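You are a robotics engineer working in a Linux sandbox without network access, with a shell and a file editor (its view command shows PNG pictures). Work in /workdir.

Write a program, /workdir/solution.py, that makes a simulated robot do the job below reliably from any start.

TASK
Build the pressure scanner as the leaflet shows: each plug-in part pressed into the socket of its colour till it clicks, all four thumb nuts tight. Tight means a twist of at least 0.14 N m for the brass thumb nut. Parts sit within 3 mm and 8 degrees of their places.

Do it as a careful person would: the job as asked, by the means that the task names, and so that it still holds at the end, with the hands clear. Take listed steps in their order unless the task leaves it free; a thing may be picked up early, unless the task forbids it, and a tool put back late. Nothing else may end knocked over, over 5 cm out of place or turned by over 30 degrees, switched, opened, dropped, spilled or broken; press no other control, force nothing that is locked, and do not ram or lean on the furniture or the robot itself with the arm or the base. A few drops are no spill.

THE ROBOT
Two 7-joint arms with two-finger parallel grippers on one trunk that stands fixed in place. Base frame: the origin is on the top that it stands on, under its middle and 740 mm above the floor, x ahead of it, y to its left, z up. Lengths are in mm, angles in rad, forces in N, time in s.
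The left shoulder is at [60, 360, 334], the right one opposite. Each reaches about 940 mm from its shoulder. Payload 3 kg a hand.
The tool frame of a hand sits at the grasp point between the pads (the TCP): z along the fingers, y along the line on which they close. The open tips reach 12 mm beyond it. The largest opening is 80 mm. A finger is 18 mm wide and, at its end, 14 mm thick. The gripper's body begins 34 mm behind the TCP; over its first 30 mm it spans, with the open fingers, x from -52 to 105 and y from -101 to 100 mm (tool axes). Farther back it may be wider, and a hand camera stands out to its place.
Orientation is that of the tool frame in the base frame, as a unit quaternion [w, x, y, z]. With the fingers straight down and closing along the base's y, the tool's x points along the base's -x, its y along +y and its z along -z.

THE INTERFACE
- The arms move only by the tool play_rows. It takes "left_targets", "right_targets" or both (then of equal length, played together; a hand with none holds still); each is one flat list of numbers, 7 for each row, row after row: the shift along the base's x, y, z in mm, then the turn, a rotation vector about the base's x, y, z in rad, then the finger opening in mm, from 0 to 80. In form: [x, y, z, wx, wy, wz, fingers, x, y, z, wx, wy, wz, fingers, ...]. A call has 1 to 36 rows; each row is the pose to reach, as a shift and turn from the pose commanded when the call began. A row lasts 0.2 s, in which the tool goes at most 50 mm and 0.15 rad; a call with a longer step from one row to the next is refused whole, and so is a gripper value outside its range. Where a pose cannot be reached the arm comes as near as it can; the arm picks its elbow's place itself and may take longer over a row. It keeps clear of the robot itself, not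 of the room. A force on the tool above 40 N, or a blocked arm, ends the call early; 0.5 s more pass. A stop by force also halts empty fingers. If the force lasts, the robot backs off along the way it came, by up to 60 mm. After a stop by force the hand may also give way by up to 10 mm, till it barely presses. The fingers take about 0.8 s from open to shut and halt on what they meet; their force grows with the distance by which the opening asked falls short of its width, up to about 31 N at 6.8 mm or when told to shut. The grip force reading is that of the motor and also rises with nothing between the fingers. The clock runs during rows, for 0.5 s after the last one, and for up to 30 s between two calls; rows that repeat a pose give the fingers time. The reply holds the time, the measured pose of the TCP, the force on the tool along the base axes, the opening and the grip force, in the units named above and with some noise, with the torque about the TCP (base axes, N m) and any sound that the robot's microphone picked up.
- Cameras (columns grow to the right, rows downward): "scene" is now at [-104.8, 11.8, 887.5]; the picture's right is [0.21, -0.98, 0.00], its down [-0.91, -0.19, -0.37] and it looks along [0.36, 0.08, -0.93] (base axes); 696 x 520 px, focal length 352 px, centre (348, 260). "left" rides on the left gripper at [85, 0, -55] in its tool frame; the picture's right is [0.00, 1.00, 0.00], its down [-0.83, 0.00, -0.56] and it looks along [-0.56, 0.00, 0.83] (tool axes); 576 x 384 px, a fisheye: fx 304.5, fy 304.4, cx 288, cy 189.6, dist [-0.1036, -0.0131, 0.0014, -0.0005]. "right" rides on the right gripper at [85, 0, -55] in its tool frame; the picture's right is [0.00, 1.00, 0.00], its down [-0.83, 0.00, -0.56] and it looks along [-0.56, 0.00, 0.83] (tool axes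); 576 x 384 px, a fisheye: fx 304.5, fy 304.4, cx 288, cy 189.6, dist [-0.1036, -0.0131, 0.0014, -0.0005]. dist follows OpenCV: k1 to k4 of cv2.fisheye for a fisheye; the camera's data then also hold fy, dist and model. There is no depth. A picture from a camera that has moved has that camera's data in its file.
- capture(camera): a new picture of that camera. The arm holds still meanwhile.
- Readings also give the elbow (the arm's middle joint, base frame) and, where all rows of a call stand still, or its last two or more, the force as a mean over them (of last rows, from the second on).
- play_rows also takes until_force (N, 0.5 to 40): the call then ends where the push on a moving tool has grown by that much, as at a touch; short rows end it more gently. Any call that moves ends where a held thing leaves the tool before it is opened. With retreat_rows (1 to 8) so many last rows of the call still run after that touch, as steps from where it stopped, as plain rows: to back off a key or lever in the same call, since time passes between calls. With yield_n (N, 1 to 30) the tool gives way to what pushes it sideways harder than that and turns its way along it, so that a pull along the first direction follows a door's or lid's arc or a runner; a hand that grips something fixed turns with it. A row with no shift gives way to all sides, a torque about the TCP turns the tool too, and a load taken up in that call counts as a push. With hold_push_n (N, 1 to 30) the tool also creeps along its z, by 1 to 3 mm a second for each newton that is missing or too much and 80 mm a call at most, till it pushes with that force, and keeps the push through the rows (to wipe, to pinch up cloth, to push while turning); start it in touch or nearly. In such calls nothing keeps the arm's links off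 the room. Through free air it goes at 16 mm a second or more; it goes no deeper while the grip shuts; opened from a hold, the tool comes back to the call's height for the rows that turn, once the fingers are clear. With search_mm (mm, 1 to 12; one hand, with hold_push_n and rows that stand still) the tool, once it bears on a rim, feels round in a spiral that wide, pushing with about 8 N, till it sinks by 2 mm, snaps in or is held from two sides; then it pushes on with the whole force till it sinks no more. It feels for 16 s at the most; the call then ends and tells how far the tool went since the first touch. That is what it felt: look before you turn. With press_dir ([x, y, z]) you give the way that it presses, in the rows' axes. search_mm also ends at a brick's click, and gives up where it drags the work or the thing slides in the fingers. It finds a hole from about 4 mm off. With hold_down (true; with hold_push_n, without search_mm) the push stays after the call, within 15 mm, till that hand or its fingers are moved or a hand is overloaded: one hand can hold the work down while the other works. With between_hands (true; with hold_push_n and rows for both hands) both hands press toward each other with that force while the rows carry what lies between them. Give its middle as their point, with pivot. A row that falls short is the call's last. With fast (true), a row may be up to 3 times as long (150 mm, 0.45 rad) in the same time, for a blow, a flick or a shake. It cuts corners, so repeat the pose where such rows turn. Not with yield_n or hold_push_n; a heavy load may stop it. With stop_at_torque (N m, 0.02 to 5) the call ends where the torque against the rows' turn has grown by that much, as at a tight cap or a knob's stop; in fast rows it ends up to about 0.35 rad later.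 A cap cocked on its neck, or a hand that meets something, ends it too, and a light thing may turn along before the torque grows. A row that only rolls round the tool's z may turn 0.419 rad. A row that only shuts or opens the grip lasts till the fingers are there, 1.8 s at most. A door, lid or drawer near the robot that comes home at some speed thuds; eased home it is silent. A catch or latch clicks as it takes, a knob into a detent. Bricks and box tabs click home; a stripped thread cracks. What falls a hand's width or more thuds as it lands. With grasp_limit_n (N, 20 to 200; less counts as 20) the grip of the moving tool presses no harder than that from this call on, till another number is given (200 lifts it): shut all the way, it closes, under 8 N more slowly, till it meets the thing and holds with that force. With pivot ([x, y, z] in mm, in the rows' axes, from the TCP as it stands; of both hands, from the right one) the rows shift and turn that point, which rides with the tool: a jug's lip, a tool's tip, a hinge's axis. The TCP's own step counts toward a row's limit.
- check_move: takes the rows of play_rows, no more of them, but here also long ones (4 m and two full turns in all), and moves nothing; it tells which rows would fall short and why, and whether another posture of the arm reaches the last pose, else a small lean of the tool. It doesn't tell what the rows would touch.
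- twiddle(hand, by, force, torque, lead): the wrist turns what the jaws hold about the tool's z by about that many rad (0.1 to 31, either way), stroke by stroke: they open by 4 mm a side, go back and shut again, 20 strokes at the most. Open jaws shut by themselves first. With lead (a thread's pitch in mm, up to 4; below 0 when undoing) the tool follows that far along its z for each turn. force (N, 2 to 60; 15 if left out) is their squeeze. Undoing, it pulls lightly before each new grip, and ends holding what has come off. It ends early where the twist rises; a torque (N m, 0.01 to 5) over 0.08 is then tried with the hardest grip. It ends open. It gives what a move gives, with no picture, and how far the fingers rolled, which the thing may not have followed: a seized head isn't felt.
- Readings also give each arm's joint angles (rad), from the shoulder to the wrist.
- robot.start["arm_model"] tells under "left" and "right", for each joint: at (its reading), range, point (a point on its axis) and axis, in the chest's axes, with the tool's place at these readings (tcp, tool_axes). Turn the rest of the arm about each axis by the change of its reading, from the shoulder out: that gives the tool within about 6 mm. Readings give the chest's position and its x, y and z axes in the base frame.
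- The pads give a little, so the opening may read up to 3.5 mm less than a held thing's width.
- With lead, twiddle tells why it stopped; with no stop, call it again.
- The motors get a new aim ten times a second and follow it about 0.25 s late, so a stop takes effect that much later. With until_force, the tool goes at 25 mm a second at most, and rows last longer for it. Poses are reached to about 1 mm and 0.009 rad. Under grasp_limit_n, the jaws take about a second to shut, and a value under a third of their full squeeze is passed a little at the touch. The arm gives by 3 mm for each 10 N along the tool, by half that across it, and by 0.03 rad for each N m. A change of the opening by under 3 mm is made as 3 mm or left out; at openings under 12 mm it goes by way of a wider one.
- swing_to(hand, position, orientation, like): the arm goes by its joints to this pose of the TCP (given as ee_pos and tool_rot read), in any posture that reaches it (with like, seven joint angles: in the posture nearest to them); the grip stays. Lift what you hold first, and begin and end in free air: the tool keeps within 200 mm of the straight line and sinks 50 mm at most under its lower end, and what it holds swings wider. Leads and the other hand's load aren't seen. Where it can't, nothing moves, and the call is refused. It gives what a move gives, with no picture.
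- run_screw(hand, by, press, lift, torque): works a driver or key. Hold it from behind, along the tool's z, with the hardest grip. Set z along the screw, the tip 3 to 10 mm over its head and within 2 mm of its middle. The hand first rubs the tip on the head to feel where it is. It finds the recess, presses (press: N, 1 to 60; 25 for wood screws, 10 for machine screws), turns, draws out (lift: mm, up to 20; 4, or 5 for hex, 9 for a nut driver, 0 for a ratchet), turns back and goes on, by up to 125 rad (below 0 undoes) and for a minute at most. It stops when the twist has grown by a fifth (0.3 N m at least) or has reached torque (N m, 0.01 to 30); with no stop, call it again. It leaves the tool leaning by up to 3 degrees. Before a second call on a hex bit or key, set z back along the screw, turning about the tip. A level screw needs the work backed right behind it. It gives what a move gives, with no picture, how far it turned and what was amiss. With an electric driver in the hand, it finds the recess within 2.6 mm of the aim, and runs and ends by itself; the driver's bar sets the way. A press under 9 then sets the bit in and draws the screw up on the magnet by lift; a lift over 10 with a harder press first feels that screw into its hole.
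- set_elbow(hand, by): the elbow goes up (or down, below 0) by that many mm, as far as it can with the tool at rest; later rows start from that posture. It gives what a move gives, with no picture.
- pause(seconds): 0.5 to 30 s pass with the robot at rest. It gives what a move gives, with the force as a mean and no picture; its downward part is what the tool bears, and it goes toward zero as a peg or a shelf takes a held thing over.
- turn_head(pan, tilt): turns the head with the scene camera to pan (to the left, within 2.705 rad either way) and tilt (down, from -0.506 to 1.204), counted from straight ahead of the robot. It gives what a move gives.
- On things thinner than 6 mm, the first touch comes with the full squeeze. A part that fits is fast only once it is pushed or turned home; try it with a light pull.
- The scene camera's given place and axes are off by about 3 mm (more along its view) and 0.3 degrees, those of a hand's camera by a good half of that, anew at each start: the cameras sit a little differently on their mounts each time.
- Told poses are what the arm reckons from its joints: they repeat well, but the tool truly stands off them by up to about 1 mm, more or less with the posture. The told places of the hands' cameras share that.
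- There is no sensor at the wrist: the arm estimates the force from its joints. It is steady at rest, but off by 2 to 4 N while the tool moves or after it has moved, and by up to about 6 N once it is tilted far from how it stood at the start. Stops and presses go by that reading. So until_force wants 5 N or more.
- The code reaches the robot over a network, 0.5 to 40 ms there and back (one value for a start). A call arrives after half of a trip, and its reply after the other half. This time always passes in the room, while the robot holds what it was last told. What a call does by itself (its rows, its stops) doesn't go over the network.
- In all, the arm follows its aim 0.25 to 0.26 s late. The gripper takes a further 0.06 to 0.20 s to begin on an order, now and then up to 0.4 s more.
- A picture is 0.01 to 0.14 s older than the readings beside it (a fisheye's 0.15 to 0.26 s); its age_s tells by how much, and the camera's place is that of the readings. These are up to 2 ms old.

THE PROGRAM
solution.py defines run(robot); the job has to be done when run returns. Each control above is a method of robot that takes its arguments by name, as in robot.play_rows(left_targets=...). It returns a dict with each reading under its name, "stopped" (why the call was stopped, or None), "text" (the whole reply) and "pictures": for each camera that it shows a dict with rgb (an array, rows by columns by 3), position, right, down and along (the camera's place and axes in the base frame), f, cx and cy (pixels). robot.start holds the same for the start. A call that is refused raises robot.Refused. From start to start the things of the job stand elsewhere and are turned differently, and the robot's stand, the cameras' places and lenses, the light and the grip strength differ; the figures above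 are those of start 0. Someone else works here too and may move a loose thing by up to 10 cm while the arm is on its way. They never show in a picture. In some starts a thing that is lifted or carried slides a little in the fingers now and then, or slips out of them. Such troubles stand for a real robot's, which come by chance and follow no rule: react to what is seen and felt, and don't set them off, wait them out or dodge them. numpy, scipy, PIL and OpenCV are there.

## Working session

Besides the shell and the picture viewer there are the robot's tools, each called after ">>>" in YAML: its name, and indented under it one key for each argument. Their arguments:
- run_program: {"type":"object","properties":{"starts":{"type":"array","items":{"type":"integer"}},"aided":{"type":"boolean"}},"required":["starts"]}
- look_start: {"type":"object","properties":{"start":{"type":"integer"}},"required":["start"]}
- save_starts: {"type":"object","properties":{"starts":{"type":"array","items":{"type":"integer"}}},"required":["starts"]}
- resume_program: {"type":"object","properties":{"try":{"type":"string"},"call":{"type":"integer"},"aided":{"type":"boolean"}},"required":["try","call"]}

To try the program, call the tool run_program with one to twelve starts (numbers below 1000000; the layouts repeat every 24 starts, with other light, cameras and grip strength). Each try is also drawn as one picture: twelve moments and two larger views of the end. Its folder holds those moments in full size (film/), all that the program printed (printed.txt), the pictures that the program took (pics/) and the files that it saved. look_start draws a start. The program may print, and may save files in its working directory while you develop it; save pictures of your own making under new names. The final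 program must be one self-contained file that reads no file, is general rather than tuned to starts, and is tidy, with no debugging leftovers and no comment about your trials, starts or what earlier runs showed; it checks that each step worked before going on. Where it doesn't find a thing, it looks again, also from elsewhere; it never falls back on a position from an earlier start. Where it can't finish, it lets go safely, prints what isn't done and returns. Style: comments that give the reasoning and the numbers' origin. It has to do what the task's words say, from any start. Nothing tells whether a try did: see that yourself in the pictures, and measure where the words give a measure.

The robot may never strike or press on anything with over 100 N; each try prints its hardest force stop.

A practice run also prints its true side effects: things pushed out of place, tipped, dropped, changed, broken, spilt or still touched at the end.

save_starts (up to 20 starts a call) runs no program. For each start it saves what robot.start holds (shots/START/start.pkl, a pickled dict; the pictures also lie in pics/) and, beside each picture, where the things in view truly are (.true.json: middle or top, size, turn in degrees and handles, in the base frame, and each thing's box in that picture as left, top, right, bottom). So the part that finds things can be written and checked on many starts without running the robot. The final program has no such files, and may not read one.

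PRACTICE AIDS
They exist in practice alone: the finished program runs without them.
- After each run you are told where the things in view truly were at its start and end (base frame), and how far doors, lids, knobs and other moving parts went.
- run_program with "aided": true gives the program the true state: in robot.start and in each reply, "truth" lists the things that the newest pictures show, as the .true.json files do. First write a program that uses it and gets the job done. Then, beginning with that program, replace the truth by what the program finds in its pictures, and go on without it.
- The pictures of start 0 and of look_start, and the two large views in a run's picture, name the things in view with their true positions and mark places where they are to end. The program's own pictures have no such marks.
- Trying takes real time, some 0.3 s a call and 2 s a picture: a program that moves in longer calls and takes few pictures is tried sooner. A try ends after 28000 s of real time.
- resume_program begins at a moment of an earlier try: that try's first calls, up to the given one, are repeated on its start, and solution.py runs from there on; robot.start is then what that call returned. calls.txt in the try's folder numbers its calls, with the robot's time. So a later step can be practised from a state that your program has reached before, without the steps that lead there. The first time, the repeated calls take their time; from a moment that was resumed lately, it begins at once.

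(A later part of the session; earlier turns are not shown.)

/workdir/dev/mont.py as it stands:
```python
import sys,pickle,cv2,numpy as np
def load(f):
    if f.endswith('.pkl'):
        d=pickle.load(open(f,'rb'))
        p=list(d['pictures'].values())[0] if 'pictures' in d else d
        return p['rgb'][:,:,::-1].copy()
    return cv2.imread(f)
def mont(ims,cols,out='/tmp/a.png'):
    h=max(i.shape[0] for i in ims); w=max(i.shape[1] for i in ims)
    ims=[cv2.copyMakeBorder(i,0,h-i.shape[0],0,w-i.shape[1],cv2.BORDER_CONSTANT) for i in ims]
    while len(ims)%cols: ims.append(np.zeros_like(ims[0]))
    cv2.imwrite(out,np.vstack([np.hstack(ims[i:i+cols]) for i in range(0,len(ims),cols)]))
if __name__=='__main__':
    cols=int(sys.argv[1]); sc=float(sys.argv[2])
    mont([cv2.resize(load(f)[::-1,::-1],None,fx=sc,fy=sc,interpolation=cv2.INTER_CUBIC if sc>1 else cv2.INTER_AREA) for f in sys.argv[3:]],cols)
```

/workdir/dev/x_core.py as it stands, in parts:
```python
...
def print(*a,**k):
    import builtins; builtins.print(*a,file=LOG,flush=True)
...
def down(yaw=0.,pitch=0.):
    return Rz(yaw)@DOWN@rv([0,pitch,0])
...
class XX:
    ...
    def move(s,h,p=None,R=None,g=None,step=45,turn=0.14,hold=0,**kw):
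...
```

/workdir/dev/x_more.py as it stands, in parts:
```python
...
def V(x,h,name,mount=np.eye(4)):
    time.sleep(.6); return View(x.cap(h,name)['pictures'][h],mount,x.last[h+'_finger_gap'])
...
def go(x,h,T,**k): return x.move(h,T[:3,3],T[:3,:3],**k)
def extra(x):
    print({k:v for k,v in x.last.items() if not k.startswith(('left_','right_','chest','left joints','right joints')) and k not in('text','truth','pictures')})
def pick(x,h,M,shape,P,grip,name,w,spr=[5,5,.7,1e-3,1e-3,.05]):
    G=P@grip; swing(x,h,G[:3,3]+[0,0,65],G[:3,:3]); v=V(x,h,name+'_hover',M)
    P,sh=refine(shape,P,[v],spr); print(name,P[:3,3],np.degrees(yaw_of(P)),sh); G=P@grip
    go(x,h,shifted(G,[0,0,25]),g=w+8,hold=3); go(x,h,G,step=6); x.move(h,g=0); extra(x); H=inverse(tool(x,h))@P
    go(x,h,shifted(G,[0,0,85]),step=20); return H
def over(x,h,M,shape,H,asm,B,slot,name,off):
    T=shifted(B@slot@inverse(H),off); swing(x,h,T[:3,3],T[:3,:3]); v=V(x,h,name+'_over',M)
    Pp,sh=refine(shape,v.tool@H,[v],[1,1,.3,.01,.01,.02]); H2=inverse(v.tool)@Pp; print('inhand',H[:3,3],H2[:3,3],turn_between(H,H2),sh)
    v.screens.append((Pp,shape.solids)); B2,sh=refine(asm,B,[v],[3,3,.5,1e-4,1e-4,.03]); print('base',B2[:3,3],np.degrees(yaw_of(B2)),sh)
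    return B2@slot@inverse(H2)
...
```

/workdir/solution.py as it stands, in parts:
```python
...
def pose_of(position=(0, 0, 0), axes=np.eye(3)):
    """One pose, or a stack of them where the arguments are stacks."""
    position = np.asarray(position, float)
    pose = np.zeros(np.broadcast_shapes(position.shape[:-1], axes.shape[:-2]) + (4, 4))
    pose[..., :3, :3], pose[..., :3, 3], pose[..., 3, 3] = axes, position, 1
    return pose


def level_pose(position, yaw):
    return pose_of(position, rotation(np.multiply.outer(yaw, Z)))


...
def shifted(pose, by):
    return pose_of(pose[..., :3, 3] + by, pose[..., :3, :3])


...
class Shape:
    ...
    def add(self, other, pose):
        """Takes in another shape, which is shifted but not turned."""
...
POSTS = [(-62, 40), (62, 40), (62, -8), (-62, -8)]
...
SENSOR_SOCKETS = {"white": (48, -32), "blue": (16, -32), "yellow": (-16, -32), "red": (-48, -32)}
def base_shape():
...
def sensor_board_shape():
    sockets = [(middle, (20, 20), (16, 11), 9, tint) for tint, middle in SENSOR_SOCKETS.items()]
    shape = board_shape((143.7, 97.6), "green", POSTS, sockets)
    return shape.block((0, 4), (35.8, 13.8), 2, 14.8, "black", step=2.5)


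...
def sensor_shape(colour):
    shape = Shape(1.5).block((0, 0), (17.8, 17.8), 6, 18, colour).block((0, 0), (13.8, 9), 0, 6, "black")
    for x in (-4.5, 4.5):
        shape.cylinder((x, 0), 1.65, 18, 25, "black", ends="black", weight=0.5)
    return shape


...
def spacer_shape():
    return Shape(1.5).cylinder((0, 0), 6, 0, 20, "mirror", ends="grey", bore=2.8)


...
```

```bash
cd /workdir && cat dev/x_core.py dev/x_more.py dev/lib.py dev/xl.sh
```

```text
import math, time, pickle, json
import numpy as np, cv2
from scipy.spatial.transform import Rotation as Rot

LOG=open("log.txt","w")
def print(*a,**k):
    import builtins; builtins.print(*a,file=LOG,flush=True)
def quat_R(q): return Rot.from_quat([q[1],q[2],q[3],q[0]]).as_matrix()
def R_quat(R):
    q=Rot.from_matrix(R).as_quat(); return [float(q[3]),float(q[0]),float(q[1]),float(q[2])]
def rv(v): return Rot.from_rotvec(v).as_matrix()
def Rz(a): return rv([0,0,a])
DOWN=np.diag([-1.,1.,-1.])
def down(yaw=0.,pitch=0.):
    return Rz(yaw)@DOWN@rv([0,pitch,0])
CAM=np.array([85.,0,-55]); ALONG=np.array([-0.5616,0,0.8274])
class XX:
    def __init__(s,robot):
        s.r=robot; s.last=robot.start; s.n=0
        s.p={h:np.array(s.last[h+'_ee_pos']) for h in('left','right')}
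        s.R={h:quat_R(s.last[h+'_tool_rot']) for h in('left','right')}
        s.g={h:min(80.,s.last[h+'_finger_gap']+.1) for h in('left','right')}
    def show(s,h,tag=''):
        l=s.last
        print(tag,'t',l['time'],h,l[h+'_ee_pos'],'cmd',np.round(s.p[h],1),'F',l[h+'_force'],'T',l[h+'_wrist_torque'],'gap',l[h+'_finger_gap'],l[h+'_finger_force'],'q',l[h+'_joint angles'],l['stopped'],flush=True)
    def move(s,h,p=None,R=None,g=None,step=45,turn=0.14,hold=0,**kw):
        p=s.p[h] if p is None else np.array(p,float); R=s.R[h] if R is None else R; g=s.g[h] if g is None else g
        d=p-s.p[h]; w=Rot.from_matrix(R@s.R[h].T).as_rotvec()
        n=max(1,math.ceil(np.linalg.norm(d)/step),math.ceil(np.linalg.norm(w)/turn))
        rows=[]
        for i in list(range(1,n+1))+[n]*hold: rows+=[*(d*i/n),*(w*i/n),g]
        t=time.time()
        s.last=s.r.play_rows(**{h+'_targets':[float(x) for x in rows]},**kw)
        s.p[h],s.R[h],s.g[h]=p,R,g
        s.show(h,'move %.1fs'%(time.time()-t))
        if s.last['stopped'] or 'hold_push_n' in kw or np.linalg.norm(s.last[h+'_ee_pos']-p)>3:
            print(s.last['text'][:400])
            s.p[h]=np.array(s.last[h+'_ee_pos']); s.R[h]=quat_R(s.last[h+'_tool_rot'])
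        return s.last
    def cap(s,h,name):
        t=time.time()
        r=s.r.capture(camera=h)
        pickle.dump(r,open(name+'.pkl','wb')); print('cap',name,'%.1fs'%(time.time()-t))
        return r
    def look(s,h,pt,dist,R,name):
        p=np.array(pt)-R@(CAM+ALONG*dist)
        s.move(h,p,R,hold=1); return s.cap(h,name)
def best_q(c,T,near=None):
    Q=c.postures(T[None],np.linspace(c.low[6],c.high[6],120))[0]
    m=np.minimum(Q-c.low,c.high-Q); cost=((Q-RELAXED)**2*[.3,.2,1,0,1,.2,.02]).sum(1)+np.where(m.min(1)>.03,0,1e3)
    return Q[np.nanargmin(cost)]
def swing(x,h,p,R):
    c=Chain(x.r.start['arm_model'][h],[0,0,334]); q=best_q(c,pose_of(p,R)); t=time.time(); t0=x.last['time']; q0=np.array(x.last[h+'_joint angles'])
    x.last=x.r.swing_to(hand=h,position=[float(a) for a in p],orientation=R_quat(R),like=q.tolist())
    x.p[h]=np.array(p,float); x.R[h]=R
    print('like',q.round(2),'dq %.2f'%np.abs(q-q0).max(),'sim %.1f'%(x.last['time']-t0)); x.show(h,'swing %.1fs'%(time.time()-t))
def V(x,h,name,mount=np.eye(4)):
    time.sleep(.6); return View(x.cap(h,name)['pictures'][h],mount,x.last[h+'_finger_gap'])
def calib(x,h,B):
    vs=[]
    for k,(yaw,pt) in enumerate([(0,0),(0,.55),(1.5,0),(2.9,0)] if h=='right' else [(0,0),(0,.55),(-1.5,0),(-2.9,0)]):
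        R=down(yaw,pt); swing(x,h,B[:3,3]+[0,0,25]-R@(CAM+ALONG*185),R); vs.append(V(x,h,'cal%s%d'%(h,k)))
    def arrange(v):
        for w in vs: w.pose=w.told@nudged(np.eye(4),v[6:])
        return [nudged(B,v)]*len(vs)
    v,cov,sh=settle(base_shape(),vs,arrange,[5,5,.5,1e-4,1e-4,.05,2,2,2,.004,.004,.004],(10,8,5,3,2,1.5,1.5))
    print('calib',h,v.round(4),np.sqrt(np.diag(cov)).round(4),sh)
    return nudged(B,v),nudged(np.eye(4),v[6:])
def tool(x,h): return pose_of(x.last[h+'_ee_pos'],quat_R(x.last[h+'_tool_rot']))
def go(x,h,T,**k): return x.move(h,T[:3,3],T[:3,:3],**k)
def extra(x):
    print({k:v for k,v in x.last.items() if not k.startswith(('left_','right_','chest','left joints','right joints')) and k not in('text','truth','pictures')})
def pick(x,h,M,shape,P,grip,name,w,spr=[5,5,.7,1e-3,1e-3,.05]):
    G=P@grip; swing(x,h,G[:3,3]+[0,0,65],G[:3,:3]); v=V(x,h,name+'_hover',M)
    P,sh=refine(shape,P,[v],spr); print(name,P[:3,3],np.degrees(yaw_of(P)),sh); G=P@grip
    go(x,h,shifted(G,[0,0,25]),g=w+8,hold=3); go(x,h,G,step=6); x.move(h,g=0); extra(x); H=inverse(tool(x,h))@P
    go(x,h,shifted(G,[0,0,85]),step=20); return H
def over(x,h,M,shape,H,asm,B,slot,name,off):
    T=shifted(B@slot@inverse(H),off); swing(x,h,T[:3,3],T[:3,:3]); v=V(x,h,name+'_over',M)
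    Pp,sh=refine(shape,v.tool@H,[v],[1,1,.3,.01,.01,.02]); H2=inverse(v.tool)@Pp; print('inhand',H[:3,3],H2[:3,3],turn_between(H,H2),sh)
    v.screens.append((Pp,shape.solids)); B2,sh=refine(asm,B,[v],[3,3,.5,1e-4,1e-4,.03]); print('base',B2[:3,3],np.degrees(yaw_of(B2)),sh)
    return B2@slot@inverse(H2)
def creep(x,h,T,hs):
    e=np.zeros(3)
    for z in hs:
        go(x,h,shifted(T,e+[0,0,z]),step=25 if z==hs[0] else 3); d=T[:3,3]+[0,0,z]-x.last[h+'_ee_pos']; print('err',d.round(2),turn_between(T,tool(x,h)).round(4))
        if z!=hs[0]: e+=d*[1,1,0]*.7
    return e
np.set_printoptions(precision=3,suppress=True,linewidth=200)
import sys,glob,pickle,json,os
sys.path.insert(0,'/workdir/dev')
from mont import mont
for _f in sorted(glob.glob('/workdir/src/*.py')): exec(compile(open(_f).read(),_f,'exec'))
np.set_printoptions(precision=2,suppress=True,linewidth=170)
def pic(f):
    d=pickle.load(open(f,'rb')); return list(d['pictures'].values())[0]
def overlay(v,items,sc=3,crop=None,pad=12,size=None):
    pts=[v.outline(s,p)[1] for s,p in items]
    allp=np.vstack(pts) if pts else np.zeros((0,2))
    H,W=v.rgb.shape[:2]
    if crop is None or not len(allp): x0,y0,x1,y1=0,0,W,H
    else:
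        c=(allp.min(0)+allp.max(0))/2; h=(allp.max(0)-allp.min(0))/2+pad
        if size: h[:]=h.max()
        x0,y0=np.maximum(c-h,0).astype(int); x1,y1=np.minimum(c+h,[W,H]).astype(int)
    if size: sc=size/max(x1-x0,y1-y0)
    im=cv2.resize(np.clip(v.rgb[y0:y1,x0:x1,::-1],0,255).astype(np.uint8),None,fx=sc,fy=sc,interpolation=cv2.INTER_CUBIC)
    for k,P in enumerate(pts):
        for x,y in P: cv2.circle(im,(int(((x-x0+.5)*sc-.5)*16),int(((y-y0+.5)*sc-.5)*16)),14,[(255,0,255),(255,255,0),(0,255,255)][k%3],-1,cv2.LINE_AA,4)
    return im
date; d=$(ls -d runs/* | tail -1); echo $d; grep -v -e '^cap' -e '^like' -e '^left_' -e '^right_' -e '^time' -e "^{'stopped': None, 'time': [0-9.]*}" $d/log.txt | sed -E 's/ q \[[^]]*\]//; s/^move [0-9.]*s //; s/, /,/g; s/ (right|left) / /; s/ None$//' | cut -c1-400
```

```bash
cd /workdir && cd runs/010_start19 && python3 ../../dev/mont.py 2 1.3 board_over.pkl board_close.pkl board_in.pkl board_done.pkl && cd ../.. && sh dev/xl.sh | sed -n 8,45p
```

```text
swing 1.2s t 11.9 [286.8,15.1,123.6] cmd [286.7  15.2 123.1] F [0.5,-0.3,-1.6] T [-0.04,0.19,-0.15] gap 80.0 0.1
swing 1.3s t 15.1 [306.1,28.9,122.9] cmd [306.3  29.5 123.1] F [0.2,-2.9,-0.3] T [0.11,0.02,-0.16] gap 80.0 0.2
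calib [-0.55   0.343  0.939  0.     0.    -0.004  0.252 -0.747 -4.279  0.001  0.001 -0.001] [0.043 0.036 0.153 0.    0.    0.003 0.351 0.3   0.16  0.001 0.002 0.003] 0.6673613790285556
swing 1.6s t 18.6 [251.0,212.3,94.2] cmd [251.  212.6  94.5] F [1.7,-1.4,-0.9] T [0.21,0.21,-0.04] gap 80.0 0.0
board [255.163 213.311  13.848] 96.1337931800895 0.6713214478033329
t 20.6 [250.7,212.9,54.5] cmd [251.2 212.9  54.4] F [0.7,-0.2,-0.4] T [0.13,0.07,-0.04] gap 21.8 0.1
t 22.1 [251.1,212.6,29.1] cmd [251.2 212.9  29.4] F [-0.1,-1.8,-0.1] T [0.1,-0.01,-0.12] gap 21.8 0.0
t 23.2 [251.0,212.6,29.2] cmd [251.2 212.9  29.4] F [-0.4,-1.9,0.3] T [0.09,-0.03,-0.11] gap 13.5 37.1
t 24.8 [250.9,212.9,114.4] cmd [251.2 212.9 114.4] F [-0.3,-1.1,-2.8] T [0.13,-0.02,-0.18] gap 13.5 37.0
swing 5.3s t 29.6 [182.2,37.2,121.5] cmd [181.7  36.9 121.3] F [1.2,1.9,-2.4] T [-0.23,0.13,-0.18] gap 13.5 36.9
inhand [-0.239 -4.192 15.359] [ 0.505 -3.91  15.569] [-0.002 -0.001 -0.001] 0.6367790710720426
base [287.55   34.098   0.896] -91.32448796732939 0.5672066091527189
t 31.4 [291.7,33.4,106.5] cmd [291.5  33.5 106.4] F [-1.3,-0.4,-1.5] T [0.11,-0.15,-0.25] gap 13.5 37.0
t 32.1 [291.5,33.4,91.6] cmd [291.5  33.5  91.4] F [0.2,-0.4,-0.8] T [0.04,0.03,-0.18] gap 13.5 37.0
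err [ 0.02  0.1  -0.15] [-0.001  0.002  0.003]
t 33.2 [291.7,33.1,84.2] cmd [291.5  33.5  84.4] F [0.1,-0.7,-1.3] T [0.1,-0.04,-0.18] gap 13.5 37.4
err [-0.18  0.4   0.25] [-0.003  0.001  0.003]
t 34.2 [291.6,34.0,79.8] cmd [291.4  33.8  79.4] F [0.5,-1.2,-1.6] T [0.2,0.0,-0.12] gap 13.5 37.0
err [-0.08 -0.5  -0.35] [-0.003  0.001  0.003]
t 35.1 [291.6,34.0,74.9] cmd [291.3  33.4  74.4] F [0.9,-1.2,-0.9] T [0.17,0.06,-0.2] gap 13.5 37.0
err [-0.08 -0.5  -0.45] [-0.001  0.002  0.003]
t 36.9 [291.6,33.4,70.9] cmd [291.3  33.1  70.4] F [0.4,-2.4,-0.8] T [0.29,-0.01,-0.18] gap 13.5 37.2
t 37.8 [291.5,33.1,67.0] cmd [291.3  33.1  66.4] F [1.5,-0.9,0.0] T [0.05,-0.19,-0.19] gap 13.5 36.8
t 39.3 [291.5,33.4,55.9] cmd [291.3  33.1  56.4] F [1.6,-1.0,-0.1] T [0.1,0.06,-0.11] gap 13.5 36.9
t 42.3 [291.4,33.4,36.3] cmd [291.3  33.1  36.4] F [0.3,-1.2,3.2] T [-0.01,-0.14,-0.14] gap 13.5 36.9 stopped in row 10 (right hand): the force on the tool changed by as much as was asked; the commanded pose now lies on the row's line,as far along as the tool got
{'stopped': "stopped in row 10 (right hand): the force on the tool changed by as much as was asked; the commanded pose now lies on the row's line,as far along as the tool got",'time': 42.3,'stopped in row 10 (right hand)': "the force on the tool changed by as much as was asked; the commanded pose now lies on the row's line,as far along as the tool got"}
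t 43.8 [291.3,33.8,36.1] cmd [291.3  33.1  32.4] F [-1.1,-1.6,-1.0] T [0.03,-0.25,-0.09] gap 13.5 37.0 stopped in row 2 (right hand): the force on the tool changed by as much as was asked; the commanded pose now lies on the row's line,as far along as the tool got
{'stopped': "stopped in row 2 (right hand): the force on the tool changed by as much as was asked; the commanded pose now lies on the row's line,as far along as the tool got",'time': 43.8,'stopped in row 2 (right hand)': "the force on the tool changed by as much as was asked; the commanded pose now lies on the row's line,as far along as the tool got"}
t 45.4 [291.8,33.7,36.1] cmd [291.3  33.8  36.1] F [0.9,-0.8,0.1] T [-0.06,-0.18,-0.08] gap 24.1 0.0
t 46.3 [290.6,33.1,125.9] cmd [291.3  33.8 126.1] F [-0.2,-2.0,-2.4] T [0.2,0.05,-0.24] gap 24.4 0.0
t 47.8 [290.7,33.2,125.7] cmd [291.3  33.8 126.1] F [0.0,-1.7,-2.1] T [0.17,0.07,-0.23] gap 80.0 0.0
swing 2.4s t 52.8 [164.0,93.2,84.3] cmd [164.   93.   84.5] F [1.2,-2.5,0.6] T [0.29,0.22,-0.09] gap 80.0 0.1
yellow [161.663  93.12   -0.19 ] 134.47391368938256 0.5000786479923807
t 54.8 [161.4,93.0,43.9] cmd [161.7  93.1  44.3] F [1.2,-0.9,0.4] T [0.0,0.17,-0.26] gap 25.6 0.0
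t 56.3 [161.7,93.2,19.4] cmd [161.7  93.1  19.3] F [0.7,-0.5,-0.2] T [-0.04,0.1,-0.21] gap 25.6 0.0
t 57.2 [161.6,93.2,19.4] cmd [161.7  93.1  19.3] F [0.6,-0.5,-0.2] T [-0.04,0.09,-0.22] gap 17.1 36.7
t 58.7 [161.6,92.9,104.2] cmd [161.7  93.1 104.3] F [1.1,-0.3,-1.7] T [-0.02,0.24,-0.22] gap 17.1 36.9
swing 5.1s t 62.9 [255.1,18.5,94.0] cmd [255.1  18.9  93.5] F [0.4,-0.9,-0.7] T [0.13,0.21,-0.15] gap 17.1 36.7
```

View /tmp/a.png

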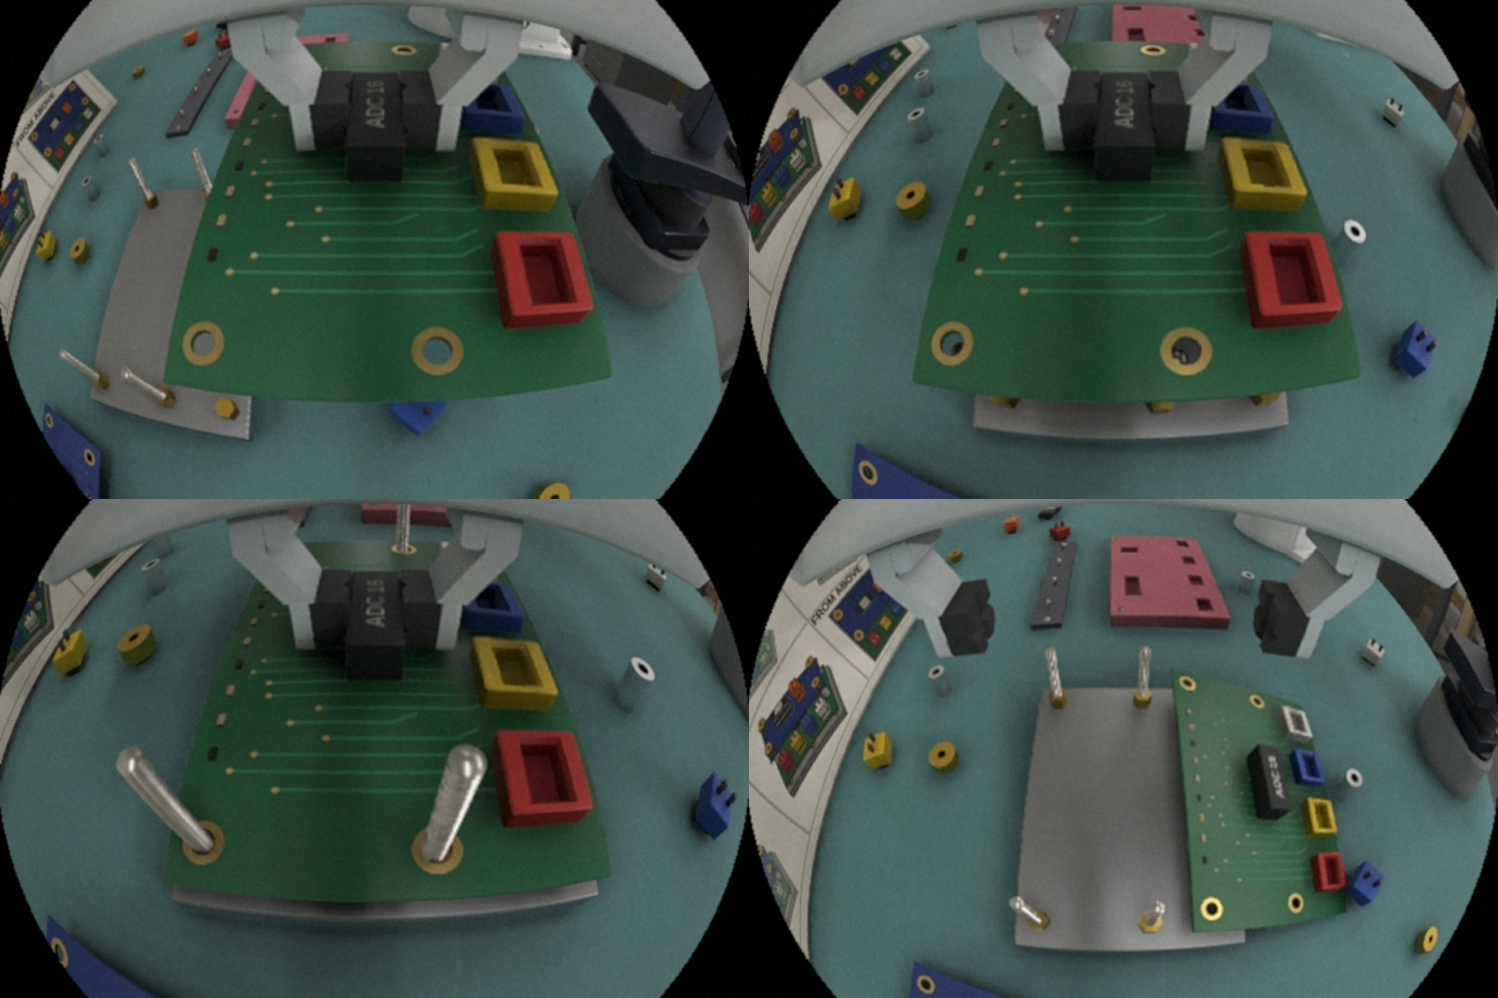

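View /workdir/runs/010_start19/film.png

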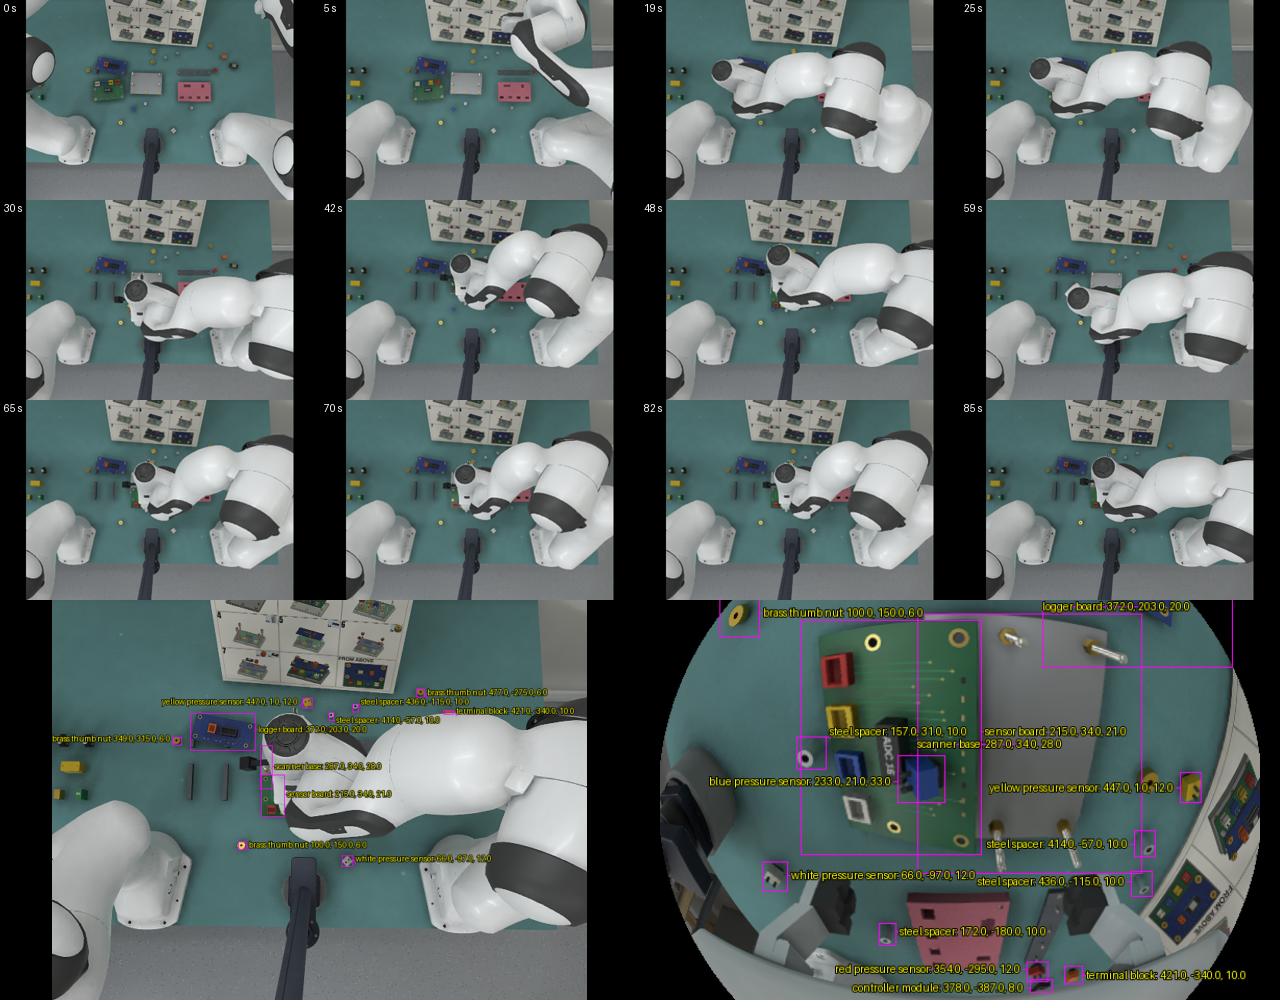

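```bash
cd /workdir && cut -c1-150 runs/010_start19/calls.txt | sed -n 25,40p; python3 - <<'E'
import json,glob
seen={}
for f in glob.glob('/workdir/shots/19/pics/*.true.json'):
    d=json.load(open(f))
    for t in (d if isinstance(d,list) else d.get('things',[])):
        seen[(t['name'],tuple(t['centre']) if 'centre' in t else None)]=t
for k,t in sorted(seen.items(),key=lambda x:str(x[0])): print({a:b for a,b in t.items() if a not in('box','handles')})
E
```

```text
25 35.7 s capture
26 36.9 s play_rows
27 37.8 s play_rows
28 39.3 s play_rows
29 42.3 s play_rows
30 43.8 s play_rows
31 44.5 s capture
32 45.4 s play_rows
33 46.3 s play_rows
34 47.8 s play_rows
35 48.5 s capture
36 52.8 s swing_to
37 53.4 s capture
38 54.8 s play_rows
39 56.3 s play_rows
40 57.2 s play_rows
{'name': 'blue pressure sensor', 'centre': [164.0, 93.0, 12.0], 'size': [18.0, 18.0, 24.0], 'yaw': 136.0, 'tilt': 0, 'foot_top_z': [0.0, 24.0]}
{'name': 'brass thumb nut', 'centre': [100.0, 150.0, 6.0], 'size': [18.0, 18.0, 12.0], 'yaw': 92.0, 'tilt': 0, 'foot_top_z': [0.0, 12.0]}
{'name': 'brass thumb nut', 'centre': [349.0, 315.0, 6.0], 'size': [18.0, 18.0, 12.0], 'yaw': 72.0, 'tilt': 0, 'foot_top_z': [0.0, 12.0]}
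{'name': 'brass thumb nut', 'centre': [477.0, -275.0, 6.0], 'size': [18.0, 18.0, 12.0], 'yaw': 87.0, 'tilt': 0, 'foot_top_z': [0.0, 12.0]}
{'name': 'controller module', 'centre': [378.0, -387.0, 8.0], 'size': [40.0, 20.0, 16.0], 'yaw': 78.0, 'tilt': 0, 'foot_top_z': [0.0, 16.0]}
{'name': 'logger board', 'centre': [372.0, 203.0, 20.0], 'size': [144.0, 66.0, 12.0], 'yaw': 79.0, 'tilt': 0, 'foot_top_z': [14.0, 26.0]}
{'name': 'red pressure sensor', 'centre': [354.0, -295.0, 12.0], 'size': [18.0, 18.0, 24.0], 'yaw': -139.0, 'tilt': 0, 'foot_top_z': [0.0, 24.0]}
{'name': 'scanner base', 'centre': [288.0, 34.0, 28.0], 'size': [150.0, 104.0, 55.0], 'yaw': -91.0, 'tilt': 0, 'foot_top_z': [0.0, 55.0]}
{'name': 'sensor board', 'centre': [255.0, 213.0, 22.0], 'size': [144.0, 98.0, 15.0], 'yaw': 96.0, 'tilt': 0, 'foot_top_z': [14.0, 29.0]}
{'name': 'steel spacer', 'centre': [172.0, -180.0, 10.0], 'size': [12.0, 12.0, 20.0], 'yaw': 8.0, 'tilt': 0, 'foot_top_z': [0.0, 20.0]}
{'name': 'steel spacer', 'centre': [190.0, 36.0, 10.0], 'size': [12.0, 12.0, 20.0], 'yaw': -154.0, 'tilt': 0, 'foot_top_z': [0.0, 20.0]}
{'name': 'steel spacer', 'centre': [414.0, -57.0, 10.0], 'size': [12.0, 12.0, 20.0], 'yaw': -115.0, 'tilt': 0, 'foot_top_z': [0.0, 20.0]}
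{'name': 'steel spacer', 'centre': [436.0, -115.0, 10.0], 'size': [12.0, 12.0, 20.0], 'yaw': -54.0, 'tilt': 0, 'foot_top_z': [0.0, 20.0]}
{'name': 'terminal block', 'centre': [421.0, -340.0, 10.0], 'size': [16.0, 20.0, 20.0], 'yaw': -177.0, 'tilt': 0, 'foot_top_z': [0.0, 20.0]}
{'name': 'white pressure sensor', 'centre': [66.0, -97.0, 12.0], 'size': [18.0, 18.0, 24.0], 'yaw': 133.0, 'tilt': 0, 'foot_top_z': [0.0, 24.0]}
{'name': 'yellow pressure sensor', 'centre': [447.0, 1.0, 12.0], 'size': [18.0, 18.0, 24.0], 'yaw': 107.0, 'tilt': 0, 'foot_top_z': [0.0, 24.0]}
```

```bash
cd /workdir && cat > /tmp/e.py <<'E'
def run(robot):
    x=XX(robot); h='right'
    B,M=pickle.load(open('/workdir/runs/010_start19/BM.pkl','rb'))
    sb=sensor_board_shape(); slot=pose_of([0,0,20]); asm=base_shape()
    x.move(h,g=18); x.move(h,x.p[h]+[0,0,20],step=8); x.move(h,x.p[h]+[0,0,70],g=80); V(x,h,'board_done',M)
    asm.add(sb,slot)
    spr=[.6,.6,.5,1e-3,1e-3,.01]
    for name,p,yaw,off in (('yellow',[447,1,0],107,[0,0,0]),('blue',[164,93,0],136,[2,1.5,0])):
        s=sensor_shape(name)
        H=pick(x,h,M,s,level_pose(p,np.radians(yaw)),pose_of([0,0,19.5],down(0)),name,18,spr)
        H=H@level_pose([0,0,0],np.pi)
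        slot=pose_of([*SENSOR_SOCKETS[name],23])
        T=shifted(over(x,h,M,s,H,asm,B,slot,name,[0,0,50]),off)
        go(x,h,shifted(T,[0,0,20]),step=15); go(x,h,shifted(T,[0,0,9]),step=4); V(x,h,name+'_close',M)
        go(x,h,shifted(T,[0,0,-3]),step=1.5,until_force=6); extra(x); print('seat',T[:3,3])
        if name=='yellow':
            for k in range(8): x.move(h,x.p[h]+[0,0,-1.5],hold=2); extra(x)
        else:
            x.move(h,hold=10,hold_push_n=26,search_mm=4); extra(x); print(x.last['text'])
        V(x,h,name+'_in',M)
        x.move(h,g=23); x.move(h,x.p[h]+[0,0,20],step=8); x.move(h,x.p[h]+[0,0,70],g=80); V(x,h,name+'_done',M)
        asm.add(s,slot)
    s=spacer_shape()
    for k,(p,off) in enumerate((([190,36,0],[0,0,0]),([414,-57,0],[0,0,0]),([436,-115,0],[1,1,0]),([172,-180,0],[-2,1.5,0]))):
        name='sp%d'%k
        H=pick(x,h,M,s,level_pose(p,0),pose_of([0,0,18],down(np.pi/2)),name,12,spr)
        H=H@level_pose([0,0,0],-np.pi/2)
        slot=pose_of([*POSTS[k],22])
        T=shifted(over(x,h,M,s,H,asm,B,slot,name,[0,0,60]),off)
        go(x,h,shifted(T,[0,0,38]),step=8); V(x,h,name+'_close',M)
        go(x,h,shifted(T,[0,0,-3]),step=2,until_force=6); extra(x); print('seat',T[:3,3])
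        if x.last[h+'_ee_pos'][2]>T[2,3]+3:
            x.move(h,hold=10,hold_push_n=8,search_mm=4); extra(x); print(x.last['text'])
        V(x,h,name+'_in',M)
        x.move(h,g=20); x.move(h,x.p[h]+[0,0,35],step=12); x.move(h,x.p[h]+[0,0,55],g=80); V(x,h,name+'_done',M)
E
cat src/*.py dev/x_core.py dev/x_more.py /tmp/e.py > solution.py
```

```text
(no output)
```

>>> resume_program:
  try: "010_start19"
  call: 30
  aided: true

```text
start 19: the program crashed; ended at 184 s after 105 calls; force stops 0; side effects: sc spacer3 is still touched; picture: runs/011_start19/film.png
truly, at the start (base frame, mm): scanner base middle [288.0, 34.0, 28.0], turned -91.0 degrees; sensor board middle [255.0, 213.0, 22.0], turned 96.0 degrees; logger board middle [372.0, 203.0, 20.0], turned 79.0 degrees; steel spacer middle [414.0, -57.0, 10.0], turned -115.0 degrees; steel spacer middle [190.0, 36.0, 10.0], turned -154.0 degrees; steel spacer middle [436.0, -115.0, 10.0], turned -54.0 degrees; steel spacer middle [172.0, -180.0, 10.0], turned 8.0 degrees; red pressure sensor middle [354.0, -295.0, 12.0], turned -139.0 degrees; yellow pressure sensor middle [447.0, 1.0, 12.0], turned 107.0 degrees; blue pressure sensor middle [164.0, 93.0, 12.0], turned 136.0 degrees; white pressure sensor middle [66.0, -97.0, 12.0], turned 133.0 degrees; controller module middle [378.0, -387.0, 8.0], turned 78.0 degrees; terminal block middle [421.0, -340.0, 10.0], turned -177.0 degrees; brass thumb nut middle [100.0, 150.0, 6.0], turned 92.0 degrees; brass thumb nut middle [349.0, 315.0, 6.0], turned 72.0 degrees; brass thumb nut middle [477.0, -275.0, 6.0], turned 87.0 degrees
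truly, at the end (base frame, mm): scanner base middle [288.0, 34.0, 28.0], turned -91.0 degrees; sensor board middle [287.0, 35.0, 29.0], turned -91.0 degrees; logger board middle [372.0, 203.0, 20.0], turned 79.0 degrees; steel spacer middle [327.0, -28.0, 33.0], turned -115.0 degrees; steel spacer middle [329.0, 96.0, 33.0], turned -156.0 degrees; steel spacer middle [279.0, -28.0, 33.0], turned -59.0 degrees; steel spacer middle [171.0, -181.0, 95.0], turned 8.0 degrees; red pressure sensor middle [354.0, -295.0, 12.0], turned -139.0 degrees; yellow pressure sensor middle [255.0, 52.0, 37.0], turned 88.0 degrees; blue pressure sensor middle [255.0, 20.0, 37.0], turned 89.0 degrees; white pressure sensor middle [66.0, -97.0, 12.0], turned 133.0 degrees; terminal block middle [421.0, -340.0, 10.0], turned -177.0 degrees; brass thumb nut middle [100.0, 150.0, 6.0], turned 92.0 degrees; brass thumb nut middle [349.0, 315.0, 6.0], turned 72.0 degrees; brass thumb nut middle [477.0, -275.0, 6.0], turned 87.0 degrees; brass thumb nut middle [394.0, 5.0, 6.0], turned -56.0 degrees
Traceback (most recent call last):
  File "solution.py", line 692, in run
    T=shifted(over(x,h,M,s,H,asm,B,slot,name,[0,0,60]),off)
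              ~~~~^^^^^^^^^^^^^^^^^^^^^^^^^^^^^^^^^^^^
  File "solution.py", line 653, in over
    T=shifted(B@slot@inverse(H),off); swing(x,h,T[:3,3],T[:3,:3]); v=V(x,h,name+'_over',M)
                                      ~~~~~^^^^^^^^^^^^^^^^^^^^^^
  File "solution.py", line 628, in swing
    x.last=x.r.swing_to(hand=h,position=[float(a) for a in p],orientation=R_quat(R),like=q.tolist())
           ~~~~~~~~~~~~^^^^^^^^^^^^^^^^^^^^^^^^^^^^^^^^^^^^^^^^^^^^^^^^^^^^^^^^^^^^^^^^^^^^^^^^^^^^^
Refused: it found no way there; nothing moved
```

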